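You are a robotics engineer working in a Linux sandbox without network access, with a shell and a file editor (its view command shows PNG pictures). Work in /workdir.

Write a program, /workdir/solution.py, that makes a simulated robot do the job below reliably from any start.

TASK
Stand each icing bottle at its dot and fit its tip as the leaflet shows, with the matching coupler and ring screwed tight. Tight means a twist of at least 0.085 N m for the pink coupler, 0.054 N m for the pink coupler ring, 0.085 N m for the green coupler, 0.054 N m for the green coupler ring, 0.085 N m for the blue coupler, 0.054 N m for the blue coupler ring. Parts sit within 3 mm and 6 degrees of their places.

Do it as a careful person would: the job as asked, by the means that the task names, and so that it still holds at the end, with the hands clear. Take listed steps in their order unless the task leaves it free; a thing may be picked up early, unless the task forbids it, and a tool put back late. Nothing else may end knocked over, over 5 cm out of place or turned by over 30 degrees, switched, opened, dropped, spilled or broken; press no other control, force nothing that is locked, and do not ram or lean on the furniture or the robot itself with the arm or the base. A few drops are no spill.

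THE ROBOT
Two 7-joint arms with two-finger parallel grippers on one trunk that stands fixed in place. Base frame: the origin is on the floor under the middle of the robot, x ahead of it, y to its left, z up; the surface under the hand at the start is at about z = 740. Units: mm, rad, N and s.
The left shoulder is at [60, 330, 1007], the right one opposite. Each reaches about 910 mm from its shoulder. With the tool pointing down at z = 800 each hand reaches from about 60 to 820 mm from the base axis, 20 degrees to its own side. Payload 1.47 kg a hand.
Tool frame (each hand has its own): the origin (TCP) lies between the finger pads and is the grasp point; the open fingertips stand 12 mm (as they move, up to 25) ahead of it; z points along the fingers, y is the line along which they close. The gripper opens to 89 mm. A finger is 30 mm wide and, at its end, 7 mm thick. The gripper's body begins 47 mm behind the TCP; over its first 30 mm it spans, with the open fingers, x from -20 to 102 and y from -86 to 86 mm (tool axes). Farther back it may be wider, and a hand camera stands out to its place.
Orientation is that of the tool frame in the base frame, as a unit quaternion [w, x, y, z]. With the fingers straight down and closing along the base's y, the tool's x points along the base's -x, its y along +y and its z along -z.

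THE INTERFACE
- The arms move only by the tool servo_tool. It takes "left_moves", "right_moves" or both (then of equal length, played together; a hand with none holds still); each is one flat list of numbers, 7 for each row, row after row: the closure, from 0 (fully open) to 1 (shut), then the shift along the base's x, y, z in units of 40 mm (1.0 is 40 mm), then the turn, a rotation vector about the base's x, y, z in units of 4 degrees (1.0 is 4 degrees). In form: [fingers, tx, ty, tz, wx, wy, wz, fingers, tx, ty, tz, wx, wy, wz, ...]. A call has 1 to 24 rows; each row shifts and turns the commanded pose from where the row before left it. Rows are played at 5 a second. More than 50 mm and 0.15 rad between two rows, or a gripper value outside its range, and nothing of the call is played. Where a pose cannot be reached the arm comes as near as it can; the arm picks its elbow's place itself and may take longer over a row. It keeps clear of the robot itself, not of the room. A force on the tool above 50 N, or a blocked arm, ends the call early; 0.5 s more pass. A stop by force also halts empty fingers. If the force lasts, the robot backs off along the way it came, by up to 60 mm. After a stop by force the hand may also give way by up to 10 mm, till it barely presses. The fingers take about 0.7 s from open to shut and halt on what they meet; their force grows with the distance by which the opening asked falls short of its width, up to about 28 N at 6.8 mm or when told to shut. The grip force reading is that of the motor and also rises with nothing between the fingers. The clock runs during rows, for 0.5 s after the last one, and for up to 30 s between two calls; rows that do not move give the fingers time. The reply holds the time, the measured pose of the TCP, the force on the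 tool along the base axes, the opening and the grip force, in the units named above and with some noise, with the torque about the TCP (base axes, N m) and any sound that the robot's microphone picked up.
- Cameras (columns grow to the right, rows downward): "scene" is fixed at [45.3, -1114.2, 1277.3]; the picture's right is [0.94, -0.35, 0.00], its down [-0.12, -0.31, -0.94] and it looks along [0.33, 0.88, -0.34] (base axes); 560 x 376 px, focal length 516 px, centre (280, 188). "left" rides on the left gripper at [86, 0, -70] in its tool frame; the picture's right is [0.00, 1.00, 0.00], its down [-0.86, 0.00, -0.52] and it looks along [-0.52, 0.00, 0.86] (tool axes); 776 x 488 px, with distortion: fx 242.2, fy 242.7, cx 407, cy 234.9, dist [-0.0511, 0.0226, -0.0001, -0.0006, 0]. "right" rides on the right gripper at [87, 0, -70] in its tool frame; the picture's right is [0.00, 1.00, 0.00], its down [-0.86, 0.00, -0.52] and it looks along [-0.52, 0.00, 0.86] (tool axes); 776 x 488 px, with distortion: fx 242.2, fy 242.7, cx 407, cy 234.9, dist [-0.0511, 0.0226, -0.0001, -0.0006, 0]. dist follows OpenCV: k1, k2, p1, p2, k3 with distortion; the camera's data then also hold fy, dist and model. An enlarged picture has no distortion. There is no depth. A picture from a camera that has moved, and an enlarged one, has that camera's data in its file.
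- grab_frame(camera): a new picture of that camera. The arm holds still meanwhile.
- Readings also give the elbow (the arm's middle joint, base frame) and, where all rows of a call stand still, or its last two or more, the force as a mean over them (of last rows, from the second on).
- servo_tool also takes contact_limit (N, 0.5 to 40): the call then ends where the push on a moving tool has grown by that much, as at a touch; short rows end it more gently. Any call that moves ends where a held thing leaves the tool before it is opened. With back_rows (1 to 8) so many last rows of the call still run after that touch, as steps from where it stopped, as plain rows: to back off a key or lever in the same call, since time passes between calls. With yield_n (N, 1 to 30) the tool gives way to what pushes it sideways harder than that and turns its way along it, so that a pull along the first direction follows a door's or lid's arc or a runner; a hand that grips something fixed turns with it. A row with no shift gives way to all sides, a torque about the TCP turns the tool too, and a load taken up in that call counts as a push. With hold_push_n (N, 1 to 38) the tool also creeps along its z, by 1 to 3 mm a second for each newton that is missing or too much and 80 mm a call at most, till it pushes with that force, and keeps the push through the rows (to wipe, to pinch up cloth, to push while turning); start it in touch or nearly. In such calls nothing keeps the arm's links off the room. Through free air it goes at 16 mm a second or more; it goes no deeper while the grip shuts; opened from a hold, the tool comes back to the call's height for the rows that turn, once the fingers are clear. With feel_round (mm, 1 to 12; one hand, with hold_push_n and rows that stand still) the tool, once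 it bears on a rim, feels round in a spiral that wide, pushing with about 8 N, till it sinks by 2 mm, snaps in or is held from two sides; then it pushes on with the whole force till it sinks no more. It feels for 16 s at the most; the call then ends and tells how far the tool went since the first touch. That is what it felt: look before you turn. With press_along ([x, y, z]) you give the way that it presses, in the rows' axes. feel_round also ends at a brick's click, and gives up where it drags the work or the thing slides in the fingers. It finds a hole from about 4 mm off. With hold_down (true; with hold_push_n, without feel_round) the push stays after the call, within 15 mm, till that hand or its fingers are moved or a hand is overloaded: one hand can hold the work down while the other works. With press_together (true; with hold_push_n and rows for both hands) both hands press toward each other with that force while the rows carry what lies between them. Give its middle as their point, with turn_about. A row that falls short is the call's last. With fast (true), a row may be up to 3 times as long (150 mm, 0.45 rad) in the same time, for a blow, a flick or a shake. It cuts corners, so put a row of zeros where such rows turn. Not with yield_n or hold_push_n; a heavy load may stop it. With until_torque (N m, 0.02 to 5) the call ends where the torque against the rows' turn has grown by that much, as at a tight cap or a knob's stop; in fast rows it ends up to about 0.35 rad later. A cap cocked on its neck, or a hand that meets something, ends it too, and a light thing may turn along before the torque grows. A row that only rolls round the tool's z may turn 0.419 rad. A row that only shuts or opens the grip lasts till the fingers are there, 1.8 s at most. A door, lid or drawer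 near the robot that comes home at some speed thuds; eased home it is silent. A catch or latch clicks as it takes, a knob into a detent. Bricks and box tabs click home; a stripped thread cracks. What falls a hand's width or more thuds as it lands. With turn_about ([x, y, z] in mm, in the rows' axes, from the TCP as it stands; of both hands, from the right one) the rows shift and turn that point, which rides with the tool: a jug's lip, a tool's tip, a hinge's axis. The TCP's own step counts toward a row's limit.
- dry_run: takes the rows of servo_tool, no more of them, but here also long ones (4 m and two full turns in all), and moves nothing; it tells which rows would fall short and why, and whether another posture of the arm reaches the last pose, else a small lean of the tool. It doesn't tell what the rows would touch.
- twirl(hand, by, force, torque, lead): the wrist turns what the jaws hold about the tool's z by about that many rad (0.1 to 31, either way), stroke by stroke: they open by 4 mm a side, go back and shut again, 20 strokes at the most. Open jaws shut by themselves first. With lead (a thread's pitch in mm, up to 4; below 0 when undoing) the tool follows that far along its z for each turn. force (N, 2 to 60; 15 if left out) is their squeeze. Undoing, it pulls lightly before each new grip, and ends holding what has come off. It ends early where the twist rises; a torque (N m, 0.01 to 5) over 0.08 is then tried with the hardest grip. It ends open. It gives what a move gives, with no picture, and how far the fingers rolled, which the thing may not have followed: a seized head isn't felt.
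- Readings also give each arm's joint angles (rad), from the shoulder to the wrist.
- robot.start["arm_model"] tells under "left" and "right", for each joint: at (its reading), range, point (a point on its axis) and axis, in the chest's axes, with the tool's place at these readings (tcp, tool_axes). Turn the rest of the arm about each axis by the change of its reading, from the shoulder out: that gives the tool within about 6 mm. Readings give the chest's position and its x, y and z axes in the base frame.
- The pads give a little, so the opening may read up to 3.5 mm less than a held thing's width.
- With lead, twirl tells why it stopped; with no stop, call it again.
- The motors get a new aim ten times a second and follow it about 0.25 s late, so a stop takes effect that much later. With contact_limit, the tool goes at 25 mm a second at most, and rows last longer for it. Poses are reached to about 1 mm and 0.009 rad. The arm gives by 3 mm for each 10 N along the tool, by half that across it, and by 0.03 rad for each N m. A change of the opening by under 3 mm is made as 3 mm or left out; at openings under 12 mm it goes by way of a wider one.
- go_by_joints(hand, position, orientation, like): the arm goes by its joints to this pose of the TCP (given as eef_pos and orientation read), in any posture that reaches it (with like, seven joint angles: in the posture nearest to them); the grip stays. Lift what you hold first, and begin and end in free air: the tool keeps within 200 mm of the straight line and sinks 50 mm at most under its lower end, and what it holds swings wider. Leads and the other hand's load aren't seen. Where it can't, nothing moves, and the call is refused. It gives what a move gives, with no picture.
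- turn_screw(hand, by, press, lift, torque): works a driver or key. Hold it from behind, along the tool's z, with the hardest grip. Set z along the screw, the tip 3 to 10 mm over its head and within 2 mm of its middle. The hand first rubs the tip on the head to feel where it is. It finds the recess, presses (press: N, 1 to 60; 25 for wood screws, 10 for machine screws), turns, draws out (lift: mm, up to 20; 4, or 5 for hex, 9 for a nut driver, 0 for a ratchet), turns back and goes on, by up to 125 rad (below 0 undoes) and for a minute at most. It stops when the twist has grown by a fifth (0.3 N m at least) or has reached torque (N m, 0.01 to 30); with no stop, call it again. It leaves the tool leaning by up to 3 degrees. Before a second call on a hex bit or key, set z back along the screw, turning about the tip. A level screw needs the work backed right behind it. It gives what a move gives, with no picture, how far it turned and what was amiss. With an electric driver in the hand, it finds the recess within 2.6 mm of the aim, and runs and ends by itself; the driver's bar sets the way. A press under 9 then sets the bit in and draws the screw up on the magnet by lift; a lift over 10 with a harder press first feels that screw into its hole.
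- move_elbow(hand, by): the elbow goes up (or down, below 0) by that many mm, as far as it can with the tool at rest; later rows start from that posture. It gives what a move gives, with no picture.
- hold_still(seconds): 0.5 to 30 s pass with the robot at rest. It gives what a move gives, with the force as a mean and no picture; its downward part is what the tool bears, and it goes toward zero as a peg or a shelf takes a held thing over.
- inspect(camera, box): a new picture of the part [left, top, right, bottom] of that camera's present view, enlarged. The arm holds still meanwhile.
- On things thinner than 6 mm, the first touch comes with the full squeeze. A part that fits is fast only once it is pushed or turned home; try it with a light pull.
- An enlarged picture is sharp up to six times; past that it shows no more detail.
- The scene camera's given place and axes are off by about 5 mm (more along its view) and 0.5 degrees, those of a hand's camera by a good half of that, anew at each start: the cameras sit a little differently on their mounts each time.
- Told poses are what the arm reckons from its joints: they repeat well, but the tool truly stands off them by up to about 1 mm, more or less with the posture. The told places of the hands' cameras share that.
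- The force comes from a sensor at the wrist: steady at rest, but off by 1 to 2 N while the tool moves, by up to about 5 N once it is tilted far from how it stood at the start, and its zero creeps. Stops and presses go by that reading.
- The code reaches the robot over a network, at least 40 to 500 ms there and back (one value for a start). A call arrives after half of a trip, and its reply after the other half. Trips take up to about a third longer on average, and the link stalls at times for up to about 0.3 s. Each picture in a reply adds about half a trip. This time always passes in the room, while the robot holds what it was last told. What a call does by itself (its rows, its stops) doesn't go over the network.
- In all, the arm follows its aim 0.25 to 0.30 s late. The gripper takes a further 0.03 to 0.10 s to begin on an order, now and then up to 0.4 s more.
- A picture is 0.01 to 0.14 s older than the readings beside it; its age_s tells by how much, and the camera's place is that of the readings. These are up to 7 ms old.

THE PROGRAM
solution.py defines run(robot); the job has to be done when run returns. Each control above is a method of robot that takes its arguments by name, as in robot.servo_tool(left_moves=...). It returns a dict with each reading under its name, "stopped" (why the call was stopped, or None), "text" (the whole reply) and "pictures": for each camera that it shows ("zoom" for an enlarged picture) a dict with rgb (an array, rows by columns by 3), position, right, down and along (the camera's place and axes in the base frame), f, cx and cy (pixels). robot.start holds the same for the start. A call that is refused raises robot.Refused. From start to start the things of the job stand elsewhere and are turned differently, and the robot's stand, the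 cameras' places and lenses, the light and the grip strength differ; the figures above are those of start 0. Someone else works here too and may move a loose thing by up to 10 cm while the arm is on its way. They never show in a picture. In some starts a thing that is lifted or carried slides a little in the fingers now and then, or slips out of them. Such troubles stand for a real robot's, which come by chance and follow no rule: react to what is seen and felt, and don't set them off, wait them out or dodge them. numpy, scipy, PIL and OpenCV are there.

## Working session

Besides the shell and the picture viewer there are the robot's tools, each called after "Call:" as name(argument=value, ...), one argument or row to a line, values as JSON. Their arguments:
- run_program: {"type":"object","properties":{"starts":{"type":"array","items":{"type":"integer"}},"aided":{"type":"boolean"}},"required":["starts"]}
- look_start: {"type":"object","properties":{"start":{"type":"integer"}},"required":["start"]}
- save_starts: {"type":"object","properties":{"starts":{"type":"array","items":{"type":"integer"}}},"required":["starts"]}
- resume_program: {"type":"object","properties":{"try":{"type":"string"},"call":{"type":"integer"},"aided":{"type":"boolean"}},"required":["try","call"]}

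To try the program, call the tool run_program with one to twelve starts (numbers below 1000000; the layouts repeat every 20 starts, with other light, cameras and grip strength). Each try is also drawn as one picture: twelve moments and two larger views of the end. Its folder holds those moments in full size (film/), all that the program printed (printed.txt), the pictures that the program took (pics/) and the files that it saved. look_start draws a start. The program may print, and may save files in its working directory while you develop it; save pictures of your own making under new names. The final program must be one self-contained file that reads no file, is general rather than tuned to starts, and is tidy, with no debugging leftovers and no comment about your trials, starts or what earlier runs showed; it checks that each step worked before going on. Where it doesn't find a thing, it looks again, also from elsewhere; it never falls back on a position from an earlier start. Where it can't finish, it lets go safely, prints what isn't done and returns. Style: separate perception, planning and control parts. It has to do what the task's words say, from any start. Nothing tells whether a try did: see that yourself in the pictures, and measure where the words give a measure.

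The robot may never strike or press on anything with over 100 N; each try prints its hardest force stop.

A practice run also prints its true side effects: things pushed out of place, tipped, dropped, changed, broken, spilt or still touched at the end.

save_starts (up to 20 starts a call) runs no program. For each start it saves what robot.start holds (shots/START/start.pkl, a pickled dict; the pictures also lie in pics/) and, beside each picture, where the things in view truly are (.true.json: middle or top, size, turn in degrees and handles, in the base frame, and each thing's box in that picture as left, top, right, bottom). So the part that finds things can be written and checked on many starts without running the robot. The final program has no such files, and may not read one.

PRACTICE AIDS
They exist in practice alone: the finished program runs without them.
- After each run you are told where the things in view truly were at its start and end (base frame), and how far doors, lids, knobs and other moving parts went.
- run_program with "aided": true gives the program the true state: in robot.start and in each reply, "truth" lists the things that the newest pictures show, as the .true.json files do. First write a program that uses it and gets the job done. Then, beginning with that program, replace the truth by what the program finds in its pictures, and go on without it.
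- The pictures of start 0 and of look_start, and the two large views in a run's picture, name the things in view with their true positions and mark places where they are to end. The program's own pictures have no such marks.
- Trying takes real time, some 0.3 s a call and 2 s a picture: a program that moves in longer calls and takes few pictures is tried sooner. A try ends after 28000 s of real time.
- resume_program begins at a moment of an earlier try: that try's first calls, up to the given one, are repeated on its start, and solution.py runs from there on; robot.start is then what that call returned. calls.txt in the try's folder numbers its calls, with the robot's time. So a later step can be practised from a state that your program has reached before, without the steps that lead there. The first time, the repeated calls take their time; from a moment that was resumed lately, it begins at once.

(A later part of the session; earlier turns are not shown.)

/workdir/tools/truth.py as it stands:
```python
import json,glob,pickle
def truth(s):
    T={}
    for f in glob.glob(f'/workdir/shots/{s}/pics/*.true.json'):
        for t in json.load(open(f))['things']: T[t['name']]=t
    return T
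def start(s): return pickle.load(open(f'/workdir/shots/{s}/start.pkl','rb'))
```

View /workdir/view/a.png

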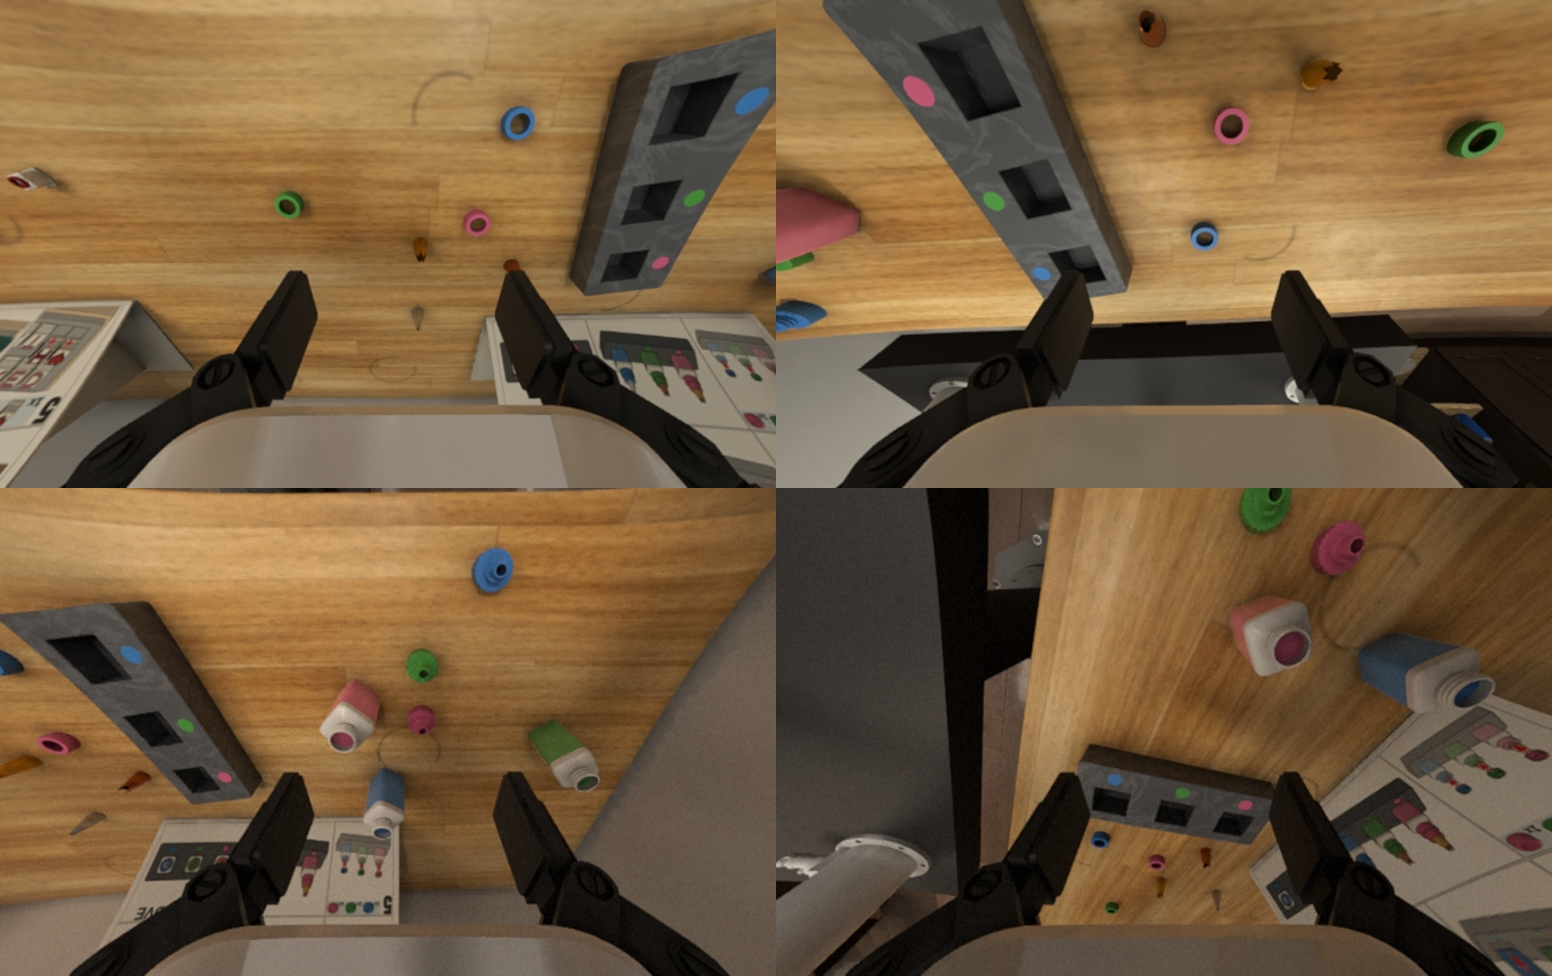

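View /workdir/view/b.png

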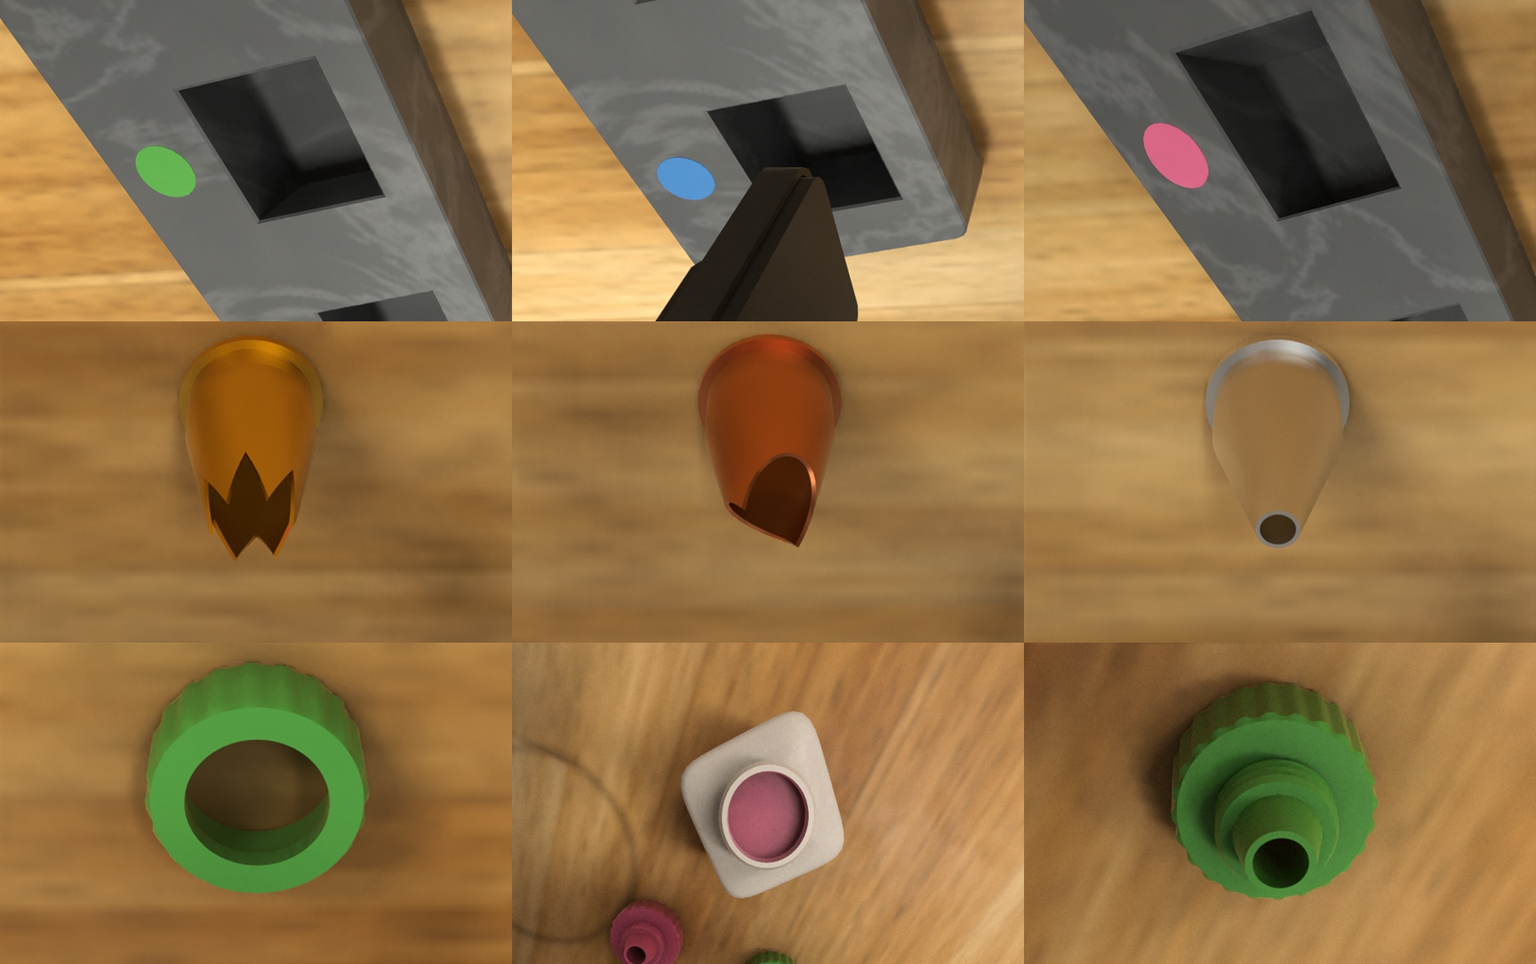

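View /workdir/view/c.png

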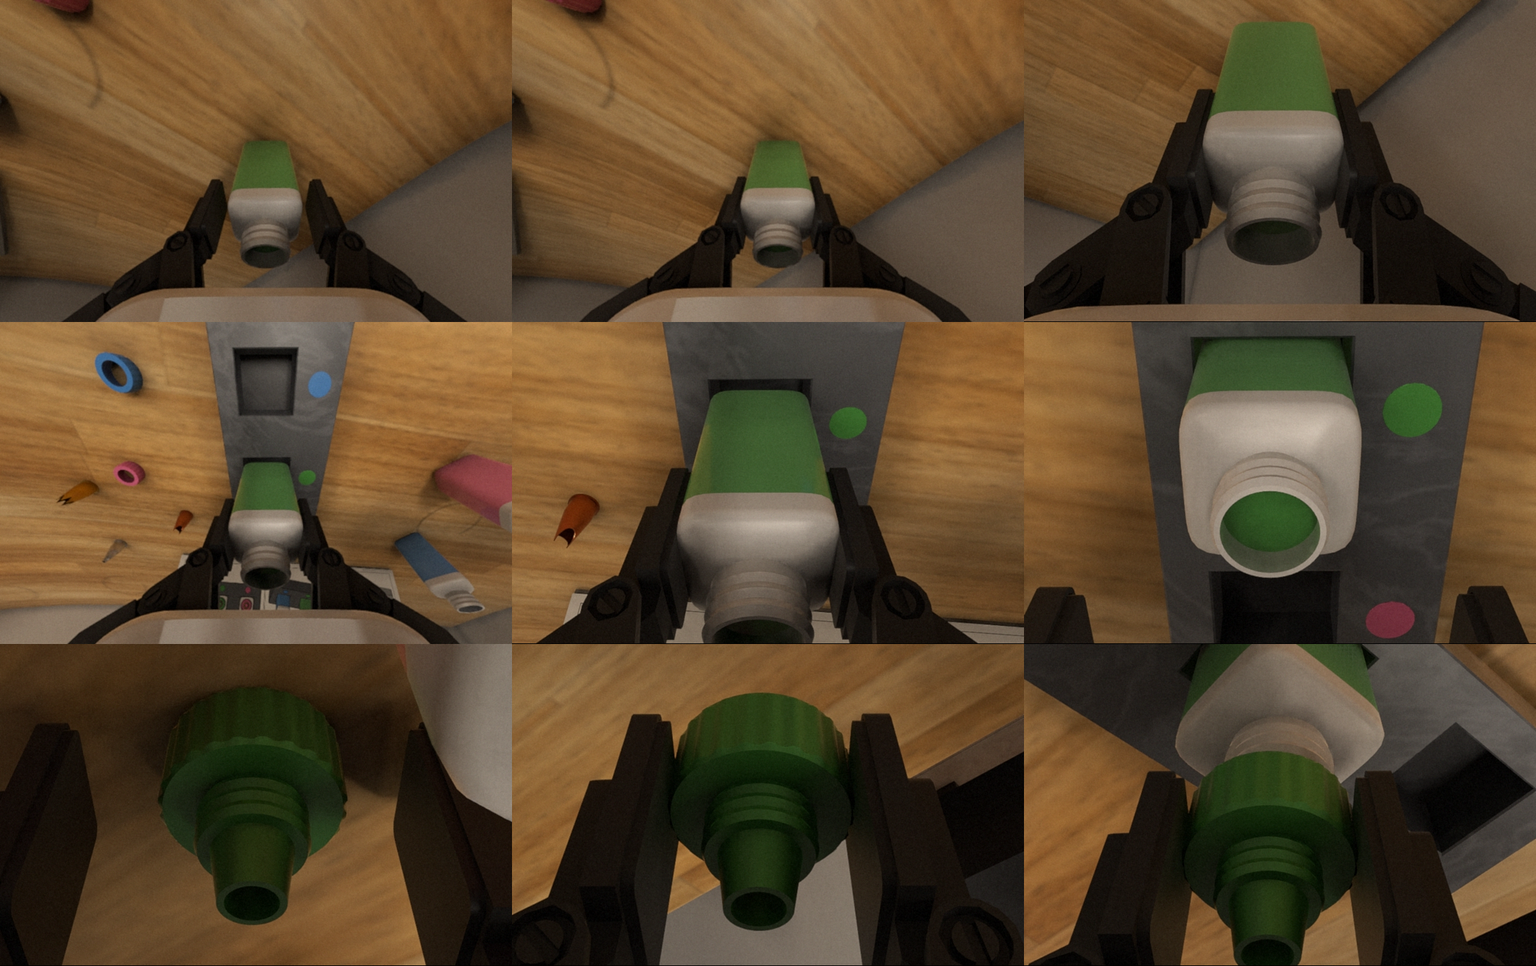

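View /workdir/view/d.png

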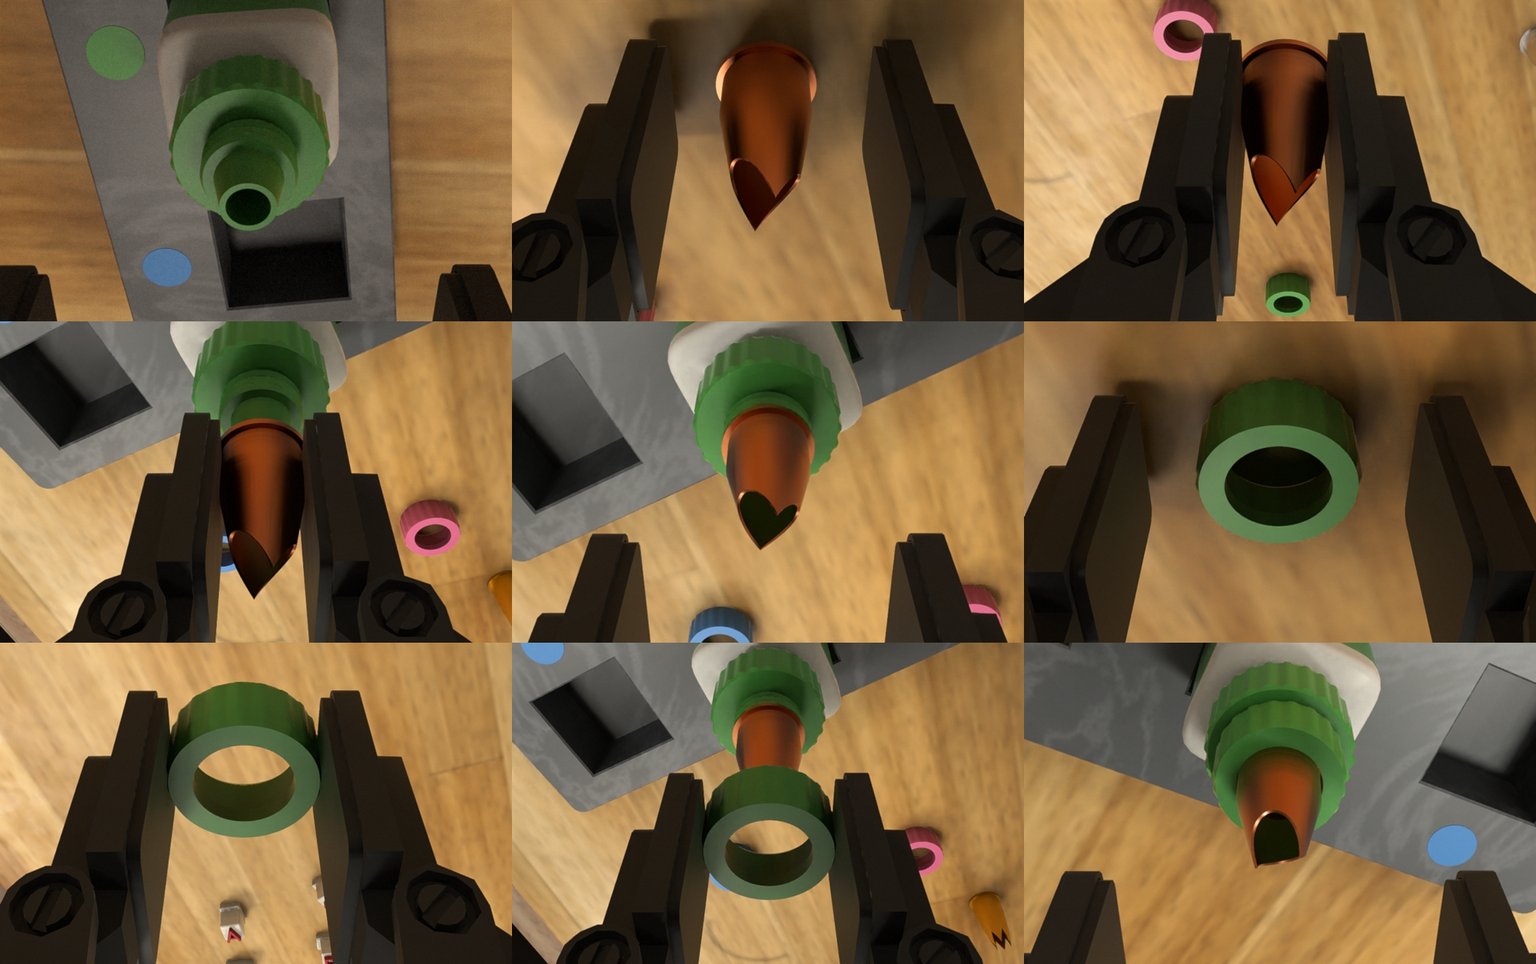

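```bash
cd /workdir; python - <<'E'
import sys,numpy as np
sys.path[:0]=['dev','tools']
from truth import *
for s in range(20):
    S=start(s)
    print(s,S['left_joint angles'],np.round(S['left_elbow']),S['right_joint angles'],np.round(S['right_elbow']))
print(S['text'])
E
cat runs/008_start0/calls.txt | cut -c1-150 | head -30; ls runs/008_start0 runs/008_start0/pics | head -40
```

```text
0 [1.934, -0.654, -1.559, 1.724, -0.656, 1.454, -2.669] [ 172.  478. 1240.] [0.51, -0.016, 0.068, 1.852, 0.002, 1.306, -2.564] [ 100. -303. 1301.]
1 [0.913, -0.154, -0.393, 1.991, -0.061, 1.295, -2.601] [  78.  340. 1304.] [1.452, -0.475, -0.85, 2.046, -0.356, 1.429, -2.429] [  87. -437. 1283.]
2 [0.717, -0.129, -0.202, 1.979, -0.026, 1.288, -2.618] [  77.  329. 1304.] [-1.065, -0.408, 0.791, 2.035, 0.29, 1.408, 2.779] [  53. -240. 1291.]
3 [0.471, -0.094, 0.042, 2.046, 0.003, 1.189, -2.63] [  81.  317. 1304.] [1.454, -0.482, -0.853, 2.061, -0.358, 1.417, -2.424] [  87. -439. 1283.]
4 [0.97, -0.489, -0.717, 2.281, -0.33, 1.258, -2.723] [  30.  434. 1284.] [0.531, -0.072, 0.003, 1.991, 0.0, 1.222, -2.609] [  87. -314. 1303.]
5 [0.665, -0.349, -0.278, 2.229, -0.099, 1.251, -2.707] [  27.  374. 1300.] [1.386, -0.565, -0.775, 2.019, -0.384, 1.55, -2.438] [  73. -460. 1275.]
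6 [0.689, -0.232, -0.241, 2.128, -0.058, 1.241, -2.665] [  54.  351. 1304.] [1.475, -0.866, -0.948, 2.241, -0.667, 1.517, -2.356] [  83. -536. 1220.]
7 [0.674, -0.309, -0.251, 2.044, -0.079, 1.398, -2.695] [  36.  366. 1302.] [1.424, -0.508, -0.813, 2.018, -0.363, 1.494, -2.433] [  82. -445. 1281.]
8 [0.476, -0.105, 0.037, 1.904, 0.005, 1.344, -2.628] [  78.  318. 1304.] [1.244, -0.85, -0.682, 2.203, -0.496, 1.651, -2.431] [  30. -524. 1231.]
9 [0.515, 0.033, 0.094, 1.876, -0.005, 1.232, -2.529] [ 112.  295. 1298.] [1.848, -0.654, -1.517, 1.834, -0.665, 1.389, -2.658] [ 159. -485. 1241.]
10 [1.068, -0.497, -0.403, 2.096, -0.19, 1.508, -2.421] [  31.  425. 1288.] [1.044, -0.447, -0.384, 2.108, -0.164, 1.452, -2.428] [  36. -411. 1292.]
11 [0.757, -0.298, -0.115, 2.012, -0.031, 1.424, -2.489] [  38.  359. 1302.] [1.443, -0.487, -0.836, 2.039, -0.36, 1.452, -2.431] [  85. -440. 1282.]
12 [0.679, -0.318, -0.264, 2.154, -0.087, 1.299, -2.695] [  35.  368. 1301.] [0.944, -0.164, -0.431, 2.051, -0.072, 1.241, -2.599] [  77. -343. 1304.]
13 [1.229, -0.595, -0.7, 2.136, -0.37, 1.491, -2.491] [  48.  465. 1272.] [0.531, 0.017, 0.068, 1.881, -0.002, 1.244, -2.545] [ 108. -298. 1299.]
14 [0.471, -0.063, 0.066, 1.998, 0.005, 1.206, -2.606] [  89.  312. 1303.] [1.251, -0.291, -1.049, 2.011, -0.262, 1.29, -2.845] [  85. -400. 1295.]
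15 [1.307, -1.033, -0.737, 2.143, -0.641, 1.831, -2.459] [  34.  563. 1191.] [0.616, -0.18, 0.07, 1.937, 0.012, 1.384, -2.459] [  57. -328. 1305.]
16 [1.375, -0.834, -0.862, 2.169, -0.597, 1.592, -2.445] [  61.  528. 1229.] [0.759, -0.234, -0.086, 1.93, -0.019, 1.442, -2.463] [  51. -345. 1304.]
17 [0.335, 0.04, 0.19, 1.796, -0.007, 1.306, -2.608] [ 117.  300. 1298.] [-1.134, -0.688, 0.759, 2.091, 0.45, 1.583, 2.642] [  27. -173. 1258.]
18 [0.717, -0.204, -0.239, 1.986, -0.049, 1.354, -2.648] [  61.  345. 1304.] [1.702, -0.768, -1.173, 2.054, -0.7, 1.473, -2.4] [ 133. -511. 1232.]
19 [0.908, -0.553, -0.496, 2.164, -0.253, 1.478, -2.641] [   9.  436. 1280.] [0.482, 0.098, 0.178, 1.564, -0.017, 1.482, -2.48] [ 127. -285. 1294.]
time: 0.0
left_eef_pos: [389.9, 249.3, 1077.3]
left_orientation: [0.0, 0.0, 1.0, -0.001]
left_wrist_force: [0.0, 0.0, 0.0]
left_torque: [0.0, 0.0, 0.0]
left_width: 88.8
left_finger_force: 0.1
left_joint angles: [0.908, -0.553, -0.496, 2.164, -0.253, 1.478, -2.641]
left_elbow: [8.9, 435.9, 1279.9]
right_eef_pos: [462.2, -25.4, 1093.8]
right_orientation: [0.0, 0.0, 1.0, 0.0]
right_wrist_force: [0.0, 0.0, 0.0]
right_torque: [0.0, 0.0, 0.0]
right_width: 88.8
right_finger_force: 0.1
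right_joint angles: [0.482, 0.098, 0.178, 1.564, -0.017, 1.482, -2.48]
right_elbow: [126.9, -285.0, 1294.0]
chest position: [-0.1, 0.1, 1006.8]
chest axes: [[1.0, 0.0, 0.0], [0.0, 1.0, 0.0], [0.0, 0.0, 1.0]]
1 2.5 s servo_tool
2 4.5 s servo_tool
3 7.0 s servo_tool
4 8.9 s servo_tool
5 10.9 s servo_tool
6 11.9 s servo_tool
7 14.2 s servo_tool
8 16.4 s servo_tool
9 16.7 s grab_frame
10 17.1 s inspect
11 17.5 s inspect
12 18.9 s servo_tool
13 20.9 s servo_tool
14 23.2 s servo_tool
15 25.2 s servo_tool
16 27.5 s servo_tool
17 27.8 s inspect
18 29.3 s servo_tool
19 31.3 s servo_tool
20 34.0 s servo_tool
21 35.4 s servo_tool
22 37.2 s servo_tool
23 38.6 s servo_tool
24 40.1 s servo_tool
25 41.5 s servo_tool
26 41.8 s grab_frame
27 43.9 s servo_tool
28 44.2 s grab_frame
29 46.0 s servo_tool
30 46.2 s inspect
runs/008_start0:
calls.txt
film
film.png
log.pkl
pics
printed.txt
solution.py

runs/008_start0/pics:
089_scene.json
089_scene.png
100_scene.json
100_scene.png
103_zoom.json
103_zoom.png
112_zoom.json
112_zoom.png
116_zoom.json
116_zoom.png
122_zoom.json
122_zoom.png
125_scene.json
125_scene.png
128_scene.json
128_scene.png
129_zoom.json
129_zoom.png
137_zoom.json
137_zoom.png
140_zoom.json
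140_zoom.png
147_zoom.json
147_zoom.png
149_scene.json
149_scene.png
150_zoom.json
150_zoom.png
153_scene.json
153_scene.png
```

```bash
cd /workdir; cat > src/00_head.py <<'E'
"""Stand three icing bottles at their dots and fit each with its coupler, tip and ring.

The file has five parts: geometry, models of the things, perception, planning and control,
followed by the job that ties them together. Lengths are in mm, angles in rad.
"""
import itertools
import math
from dataclasses import dataclass, field, replace

import cv2
import numpy as np
from scipy.optimize import least_squares
from scipy.spatial.transform import Rotation

TABLE = 740.0
UP = np.array([0.0, 0.0, 1.0])
COLOURS = ("pink", "green", "blue")
LEAFLET_TIPS = {"pink": "gold", "green": "copper", "blue": "steel"}
LEAFLET_STEPS = ("bottle", "coupler", "tip", "ring")


class Trouble(Exception):
    """A step did not work out; the job looks again and makes a new attempt."""

E
cat > src/10_geometry.py <<'E'

# ======================================================================================
# Geometry
# ======================================================================================

def rotation(vector):
    return cv2.Rodrigues(np.asarray(vector, float))[0]


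def rotation_vector(matrix):
    return Rotation.from_matrix(matrix).as_rotvec()


def wrapped(angle, period=2 * math.pi):
    return (angle + period / 2) % period - period / 2


def bearing(vector):
    return math.atan2(vector[1], vector[0])


def flat_distance(a, b):
    return math.hypot(a[0] - b[0], a[1] - b[1])


class Pose:
    """A rigid placement: the origin and the axes (as columns) of one frame in another."""

    def __init__(self, origin=(0, 0, 0), axes=np.eye(3)):
        self.origin = np.array(origin, float)
        self.axes = np.array(axes, float)

    @classmethod
    def upright(cls, origin, yaw=0.0):
        return cls(origin, rotation([0, 0, yaw]))

    def __matmul__(self, other):
        return Pose(self.outward(other.origin), self.axes @ other.axes)

    def inverse(self):
        return Pose(-self.origin @ self.axes, self.axes.T)

    def outward(self, points):
        return np.asarray(points, float) @ self.axes.T + self.origin

    def inward(self, points):
        return (np.asarray(points, float) - self.origin) @ self.axes

    def shifted(self, by):
        return Pose(self.origin + by, self.axes)

    @property
    def yaw(self):
        return bearing(self.axes[:, 0])

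    @property
    def lean(self):
        return math.acos(np.clip(self.axes[2, 2], -1, 1))


@dataclass(frozen=True)
class Stance:
    """A pose of a hand whose fingers close along a level line.

    `heading` is the direction of the camera's side of the hand. It is not wrapped, so it also
    says which way the wrist has rolled. `tilt` leans the fingers toward the heading.
    """
    point: np.ndarray
    heading: float
    tilt: float = 0.0

    @property
    def pose(self):
        axes = rotation([0, 0, self.heading]) @ rotation([0, -self.tilt, 0])
        return Pose(self.point, axes * [1, -1, -1])

    def shifted(self, by):
        return replace(self, point=self.point + by)

    def at_height(self, z):
        return replace(self, point=np.array([self.point[0], self.point[1], z]))

    def steps_to(self, goal, shift, turn):
        """Evenly spaced stances up to and including the goal."""
        way, roll, lean = goal.point - self.point, goal.heading - self.heading, goal.tilt - self.tilt
        count = max(1, math.ceil(max(np.linalg.norm(way) / shift, math.hypot(roll, lean) / turn)))
        return [Stance(self.point + way * share, self.heading + roll * share, self.tilt + lean * share)
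                for share in np.arange(1, count + 1) / count]

E
cat > dev/survey_exp.py <<'E'

import pickle
class Arm0:
    def __init__(s,robot,side):
        s.robot=robot; s.side=side; r=robot.start; s.sign=1 if side=='left' else -1
        s.shoulder=np.array([60,330*s.sign,1007.]); s.r=r
        p=np.array(r[side+'_eef_pos']); w,x,y,z=r[side+'_orientation']; s.R=Rotation.from_quat([x,y,z,w]).as_matrix()
        g=bearing(p-s.shoulder)+s.sign*r[side+'_joint angles'][6]
        s.st=Stance(p,g+wrapped(bearing(s.R[:,0])-g))
    def go(s,goal):
        rows=[]; p=s.st.point
        for k in s.st.steps_to(goal,40,0.14):
            R=k.pose.axes; rows.append([0,*((k.point-p)/40),*(np.degrees(rotation_vector(R@s.R.T))/4)]); p=k.point; s.R=R
        rows+=[[0]*7]*2; s.st=goal
        for i in range(0,len(rows),24):
            s.r=s.robot.servo_tool(**{s.side+'_moves':[float(x) for row in rows[i:i+24] for x in row]})
            if s.r['stopped'] or 'reach' in s.r['text']: print(s.r['text'][-300:])
def run(robot):
    LOG=[]
    for side in ('right','left'):
        a=Arm0(robot,side)
        views=[(135,460,230,1000),(81,480,130,930),(27,450,250,900),(-27,480,200,990),(-81,460,300,940),(-135,430,220,900)]
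        views=[(-a.sign*math.radians(h),np.array([x,y*a.sign,z],float)) for h,x,y,z in views]
        if views[0][0]*a.st.heading<0: views.reverse()
        for h,p in views:
            a.go(Stance(p,bearing(p-a.shoulder)+h))
            r=robot.grab_frame(camera=side)
            LOG.append(dict(side=side,reply={k:v for k,v in r.items() if k!='pictures'},pic=dict(r['pictures'][side])))
        print(side,[(e['reply'][side+'_joint angles'][6],round(e['reply'][side+'_elbow'][1])) for e in LOG[-6:]])
        p=np.array([280,-430,1000.] if side=='right' else [280,300,1000.])
        a.go(Stance(p,0.0))
        print(side,'park',a.r[side+'_joint angles'],a.r[side+'_elbow'])
    pickle.dump((dict(robot.start),LOG),open('log.pkl','wb'))
E
cat src/00_head.py src/10_geometry.py dev/survey_exp.py > solution.py; python -c "import solution"
```

```text
(no output)
```

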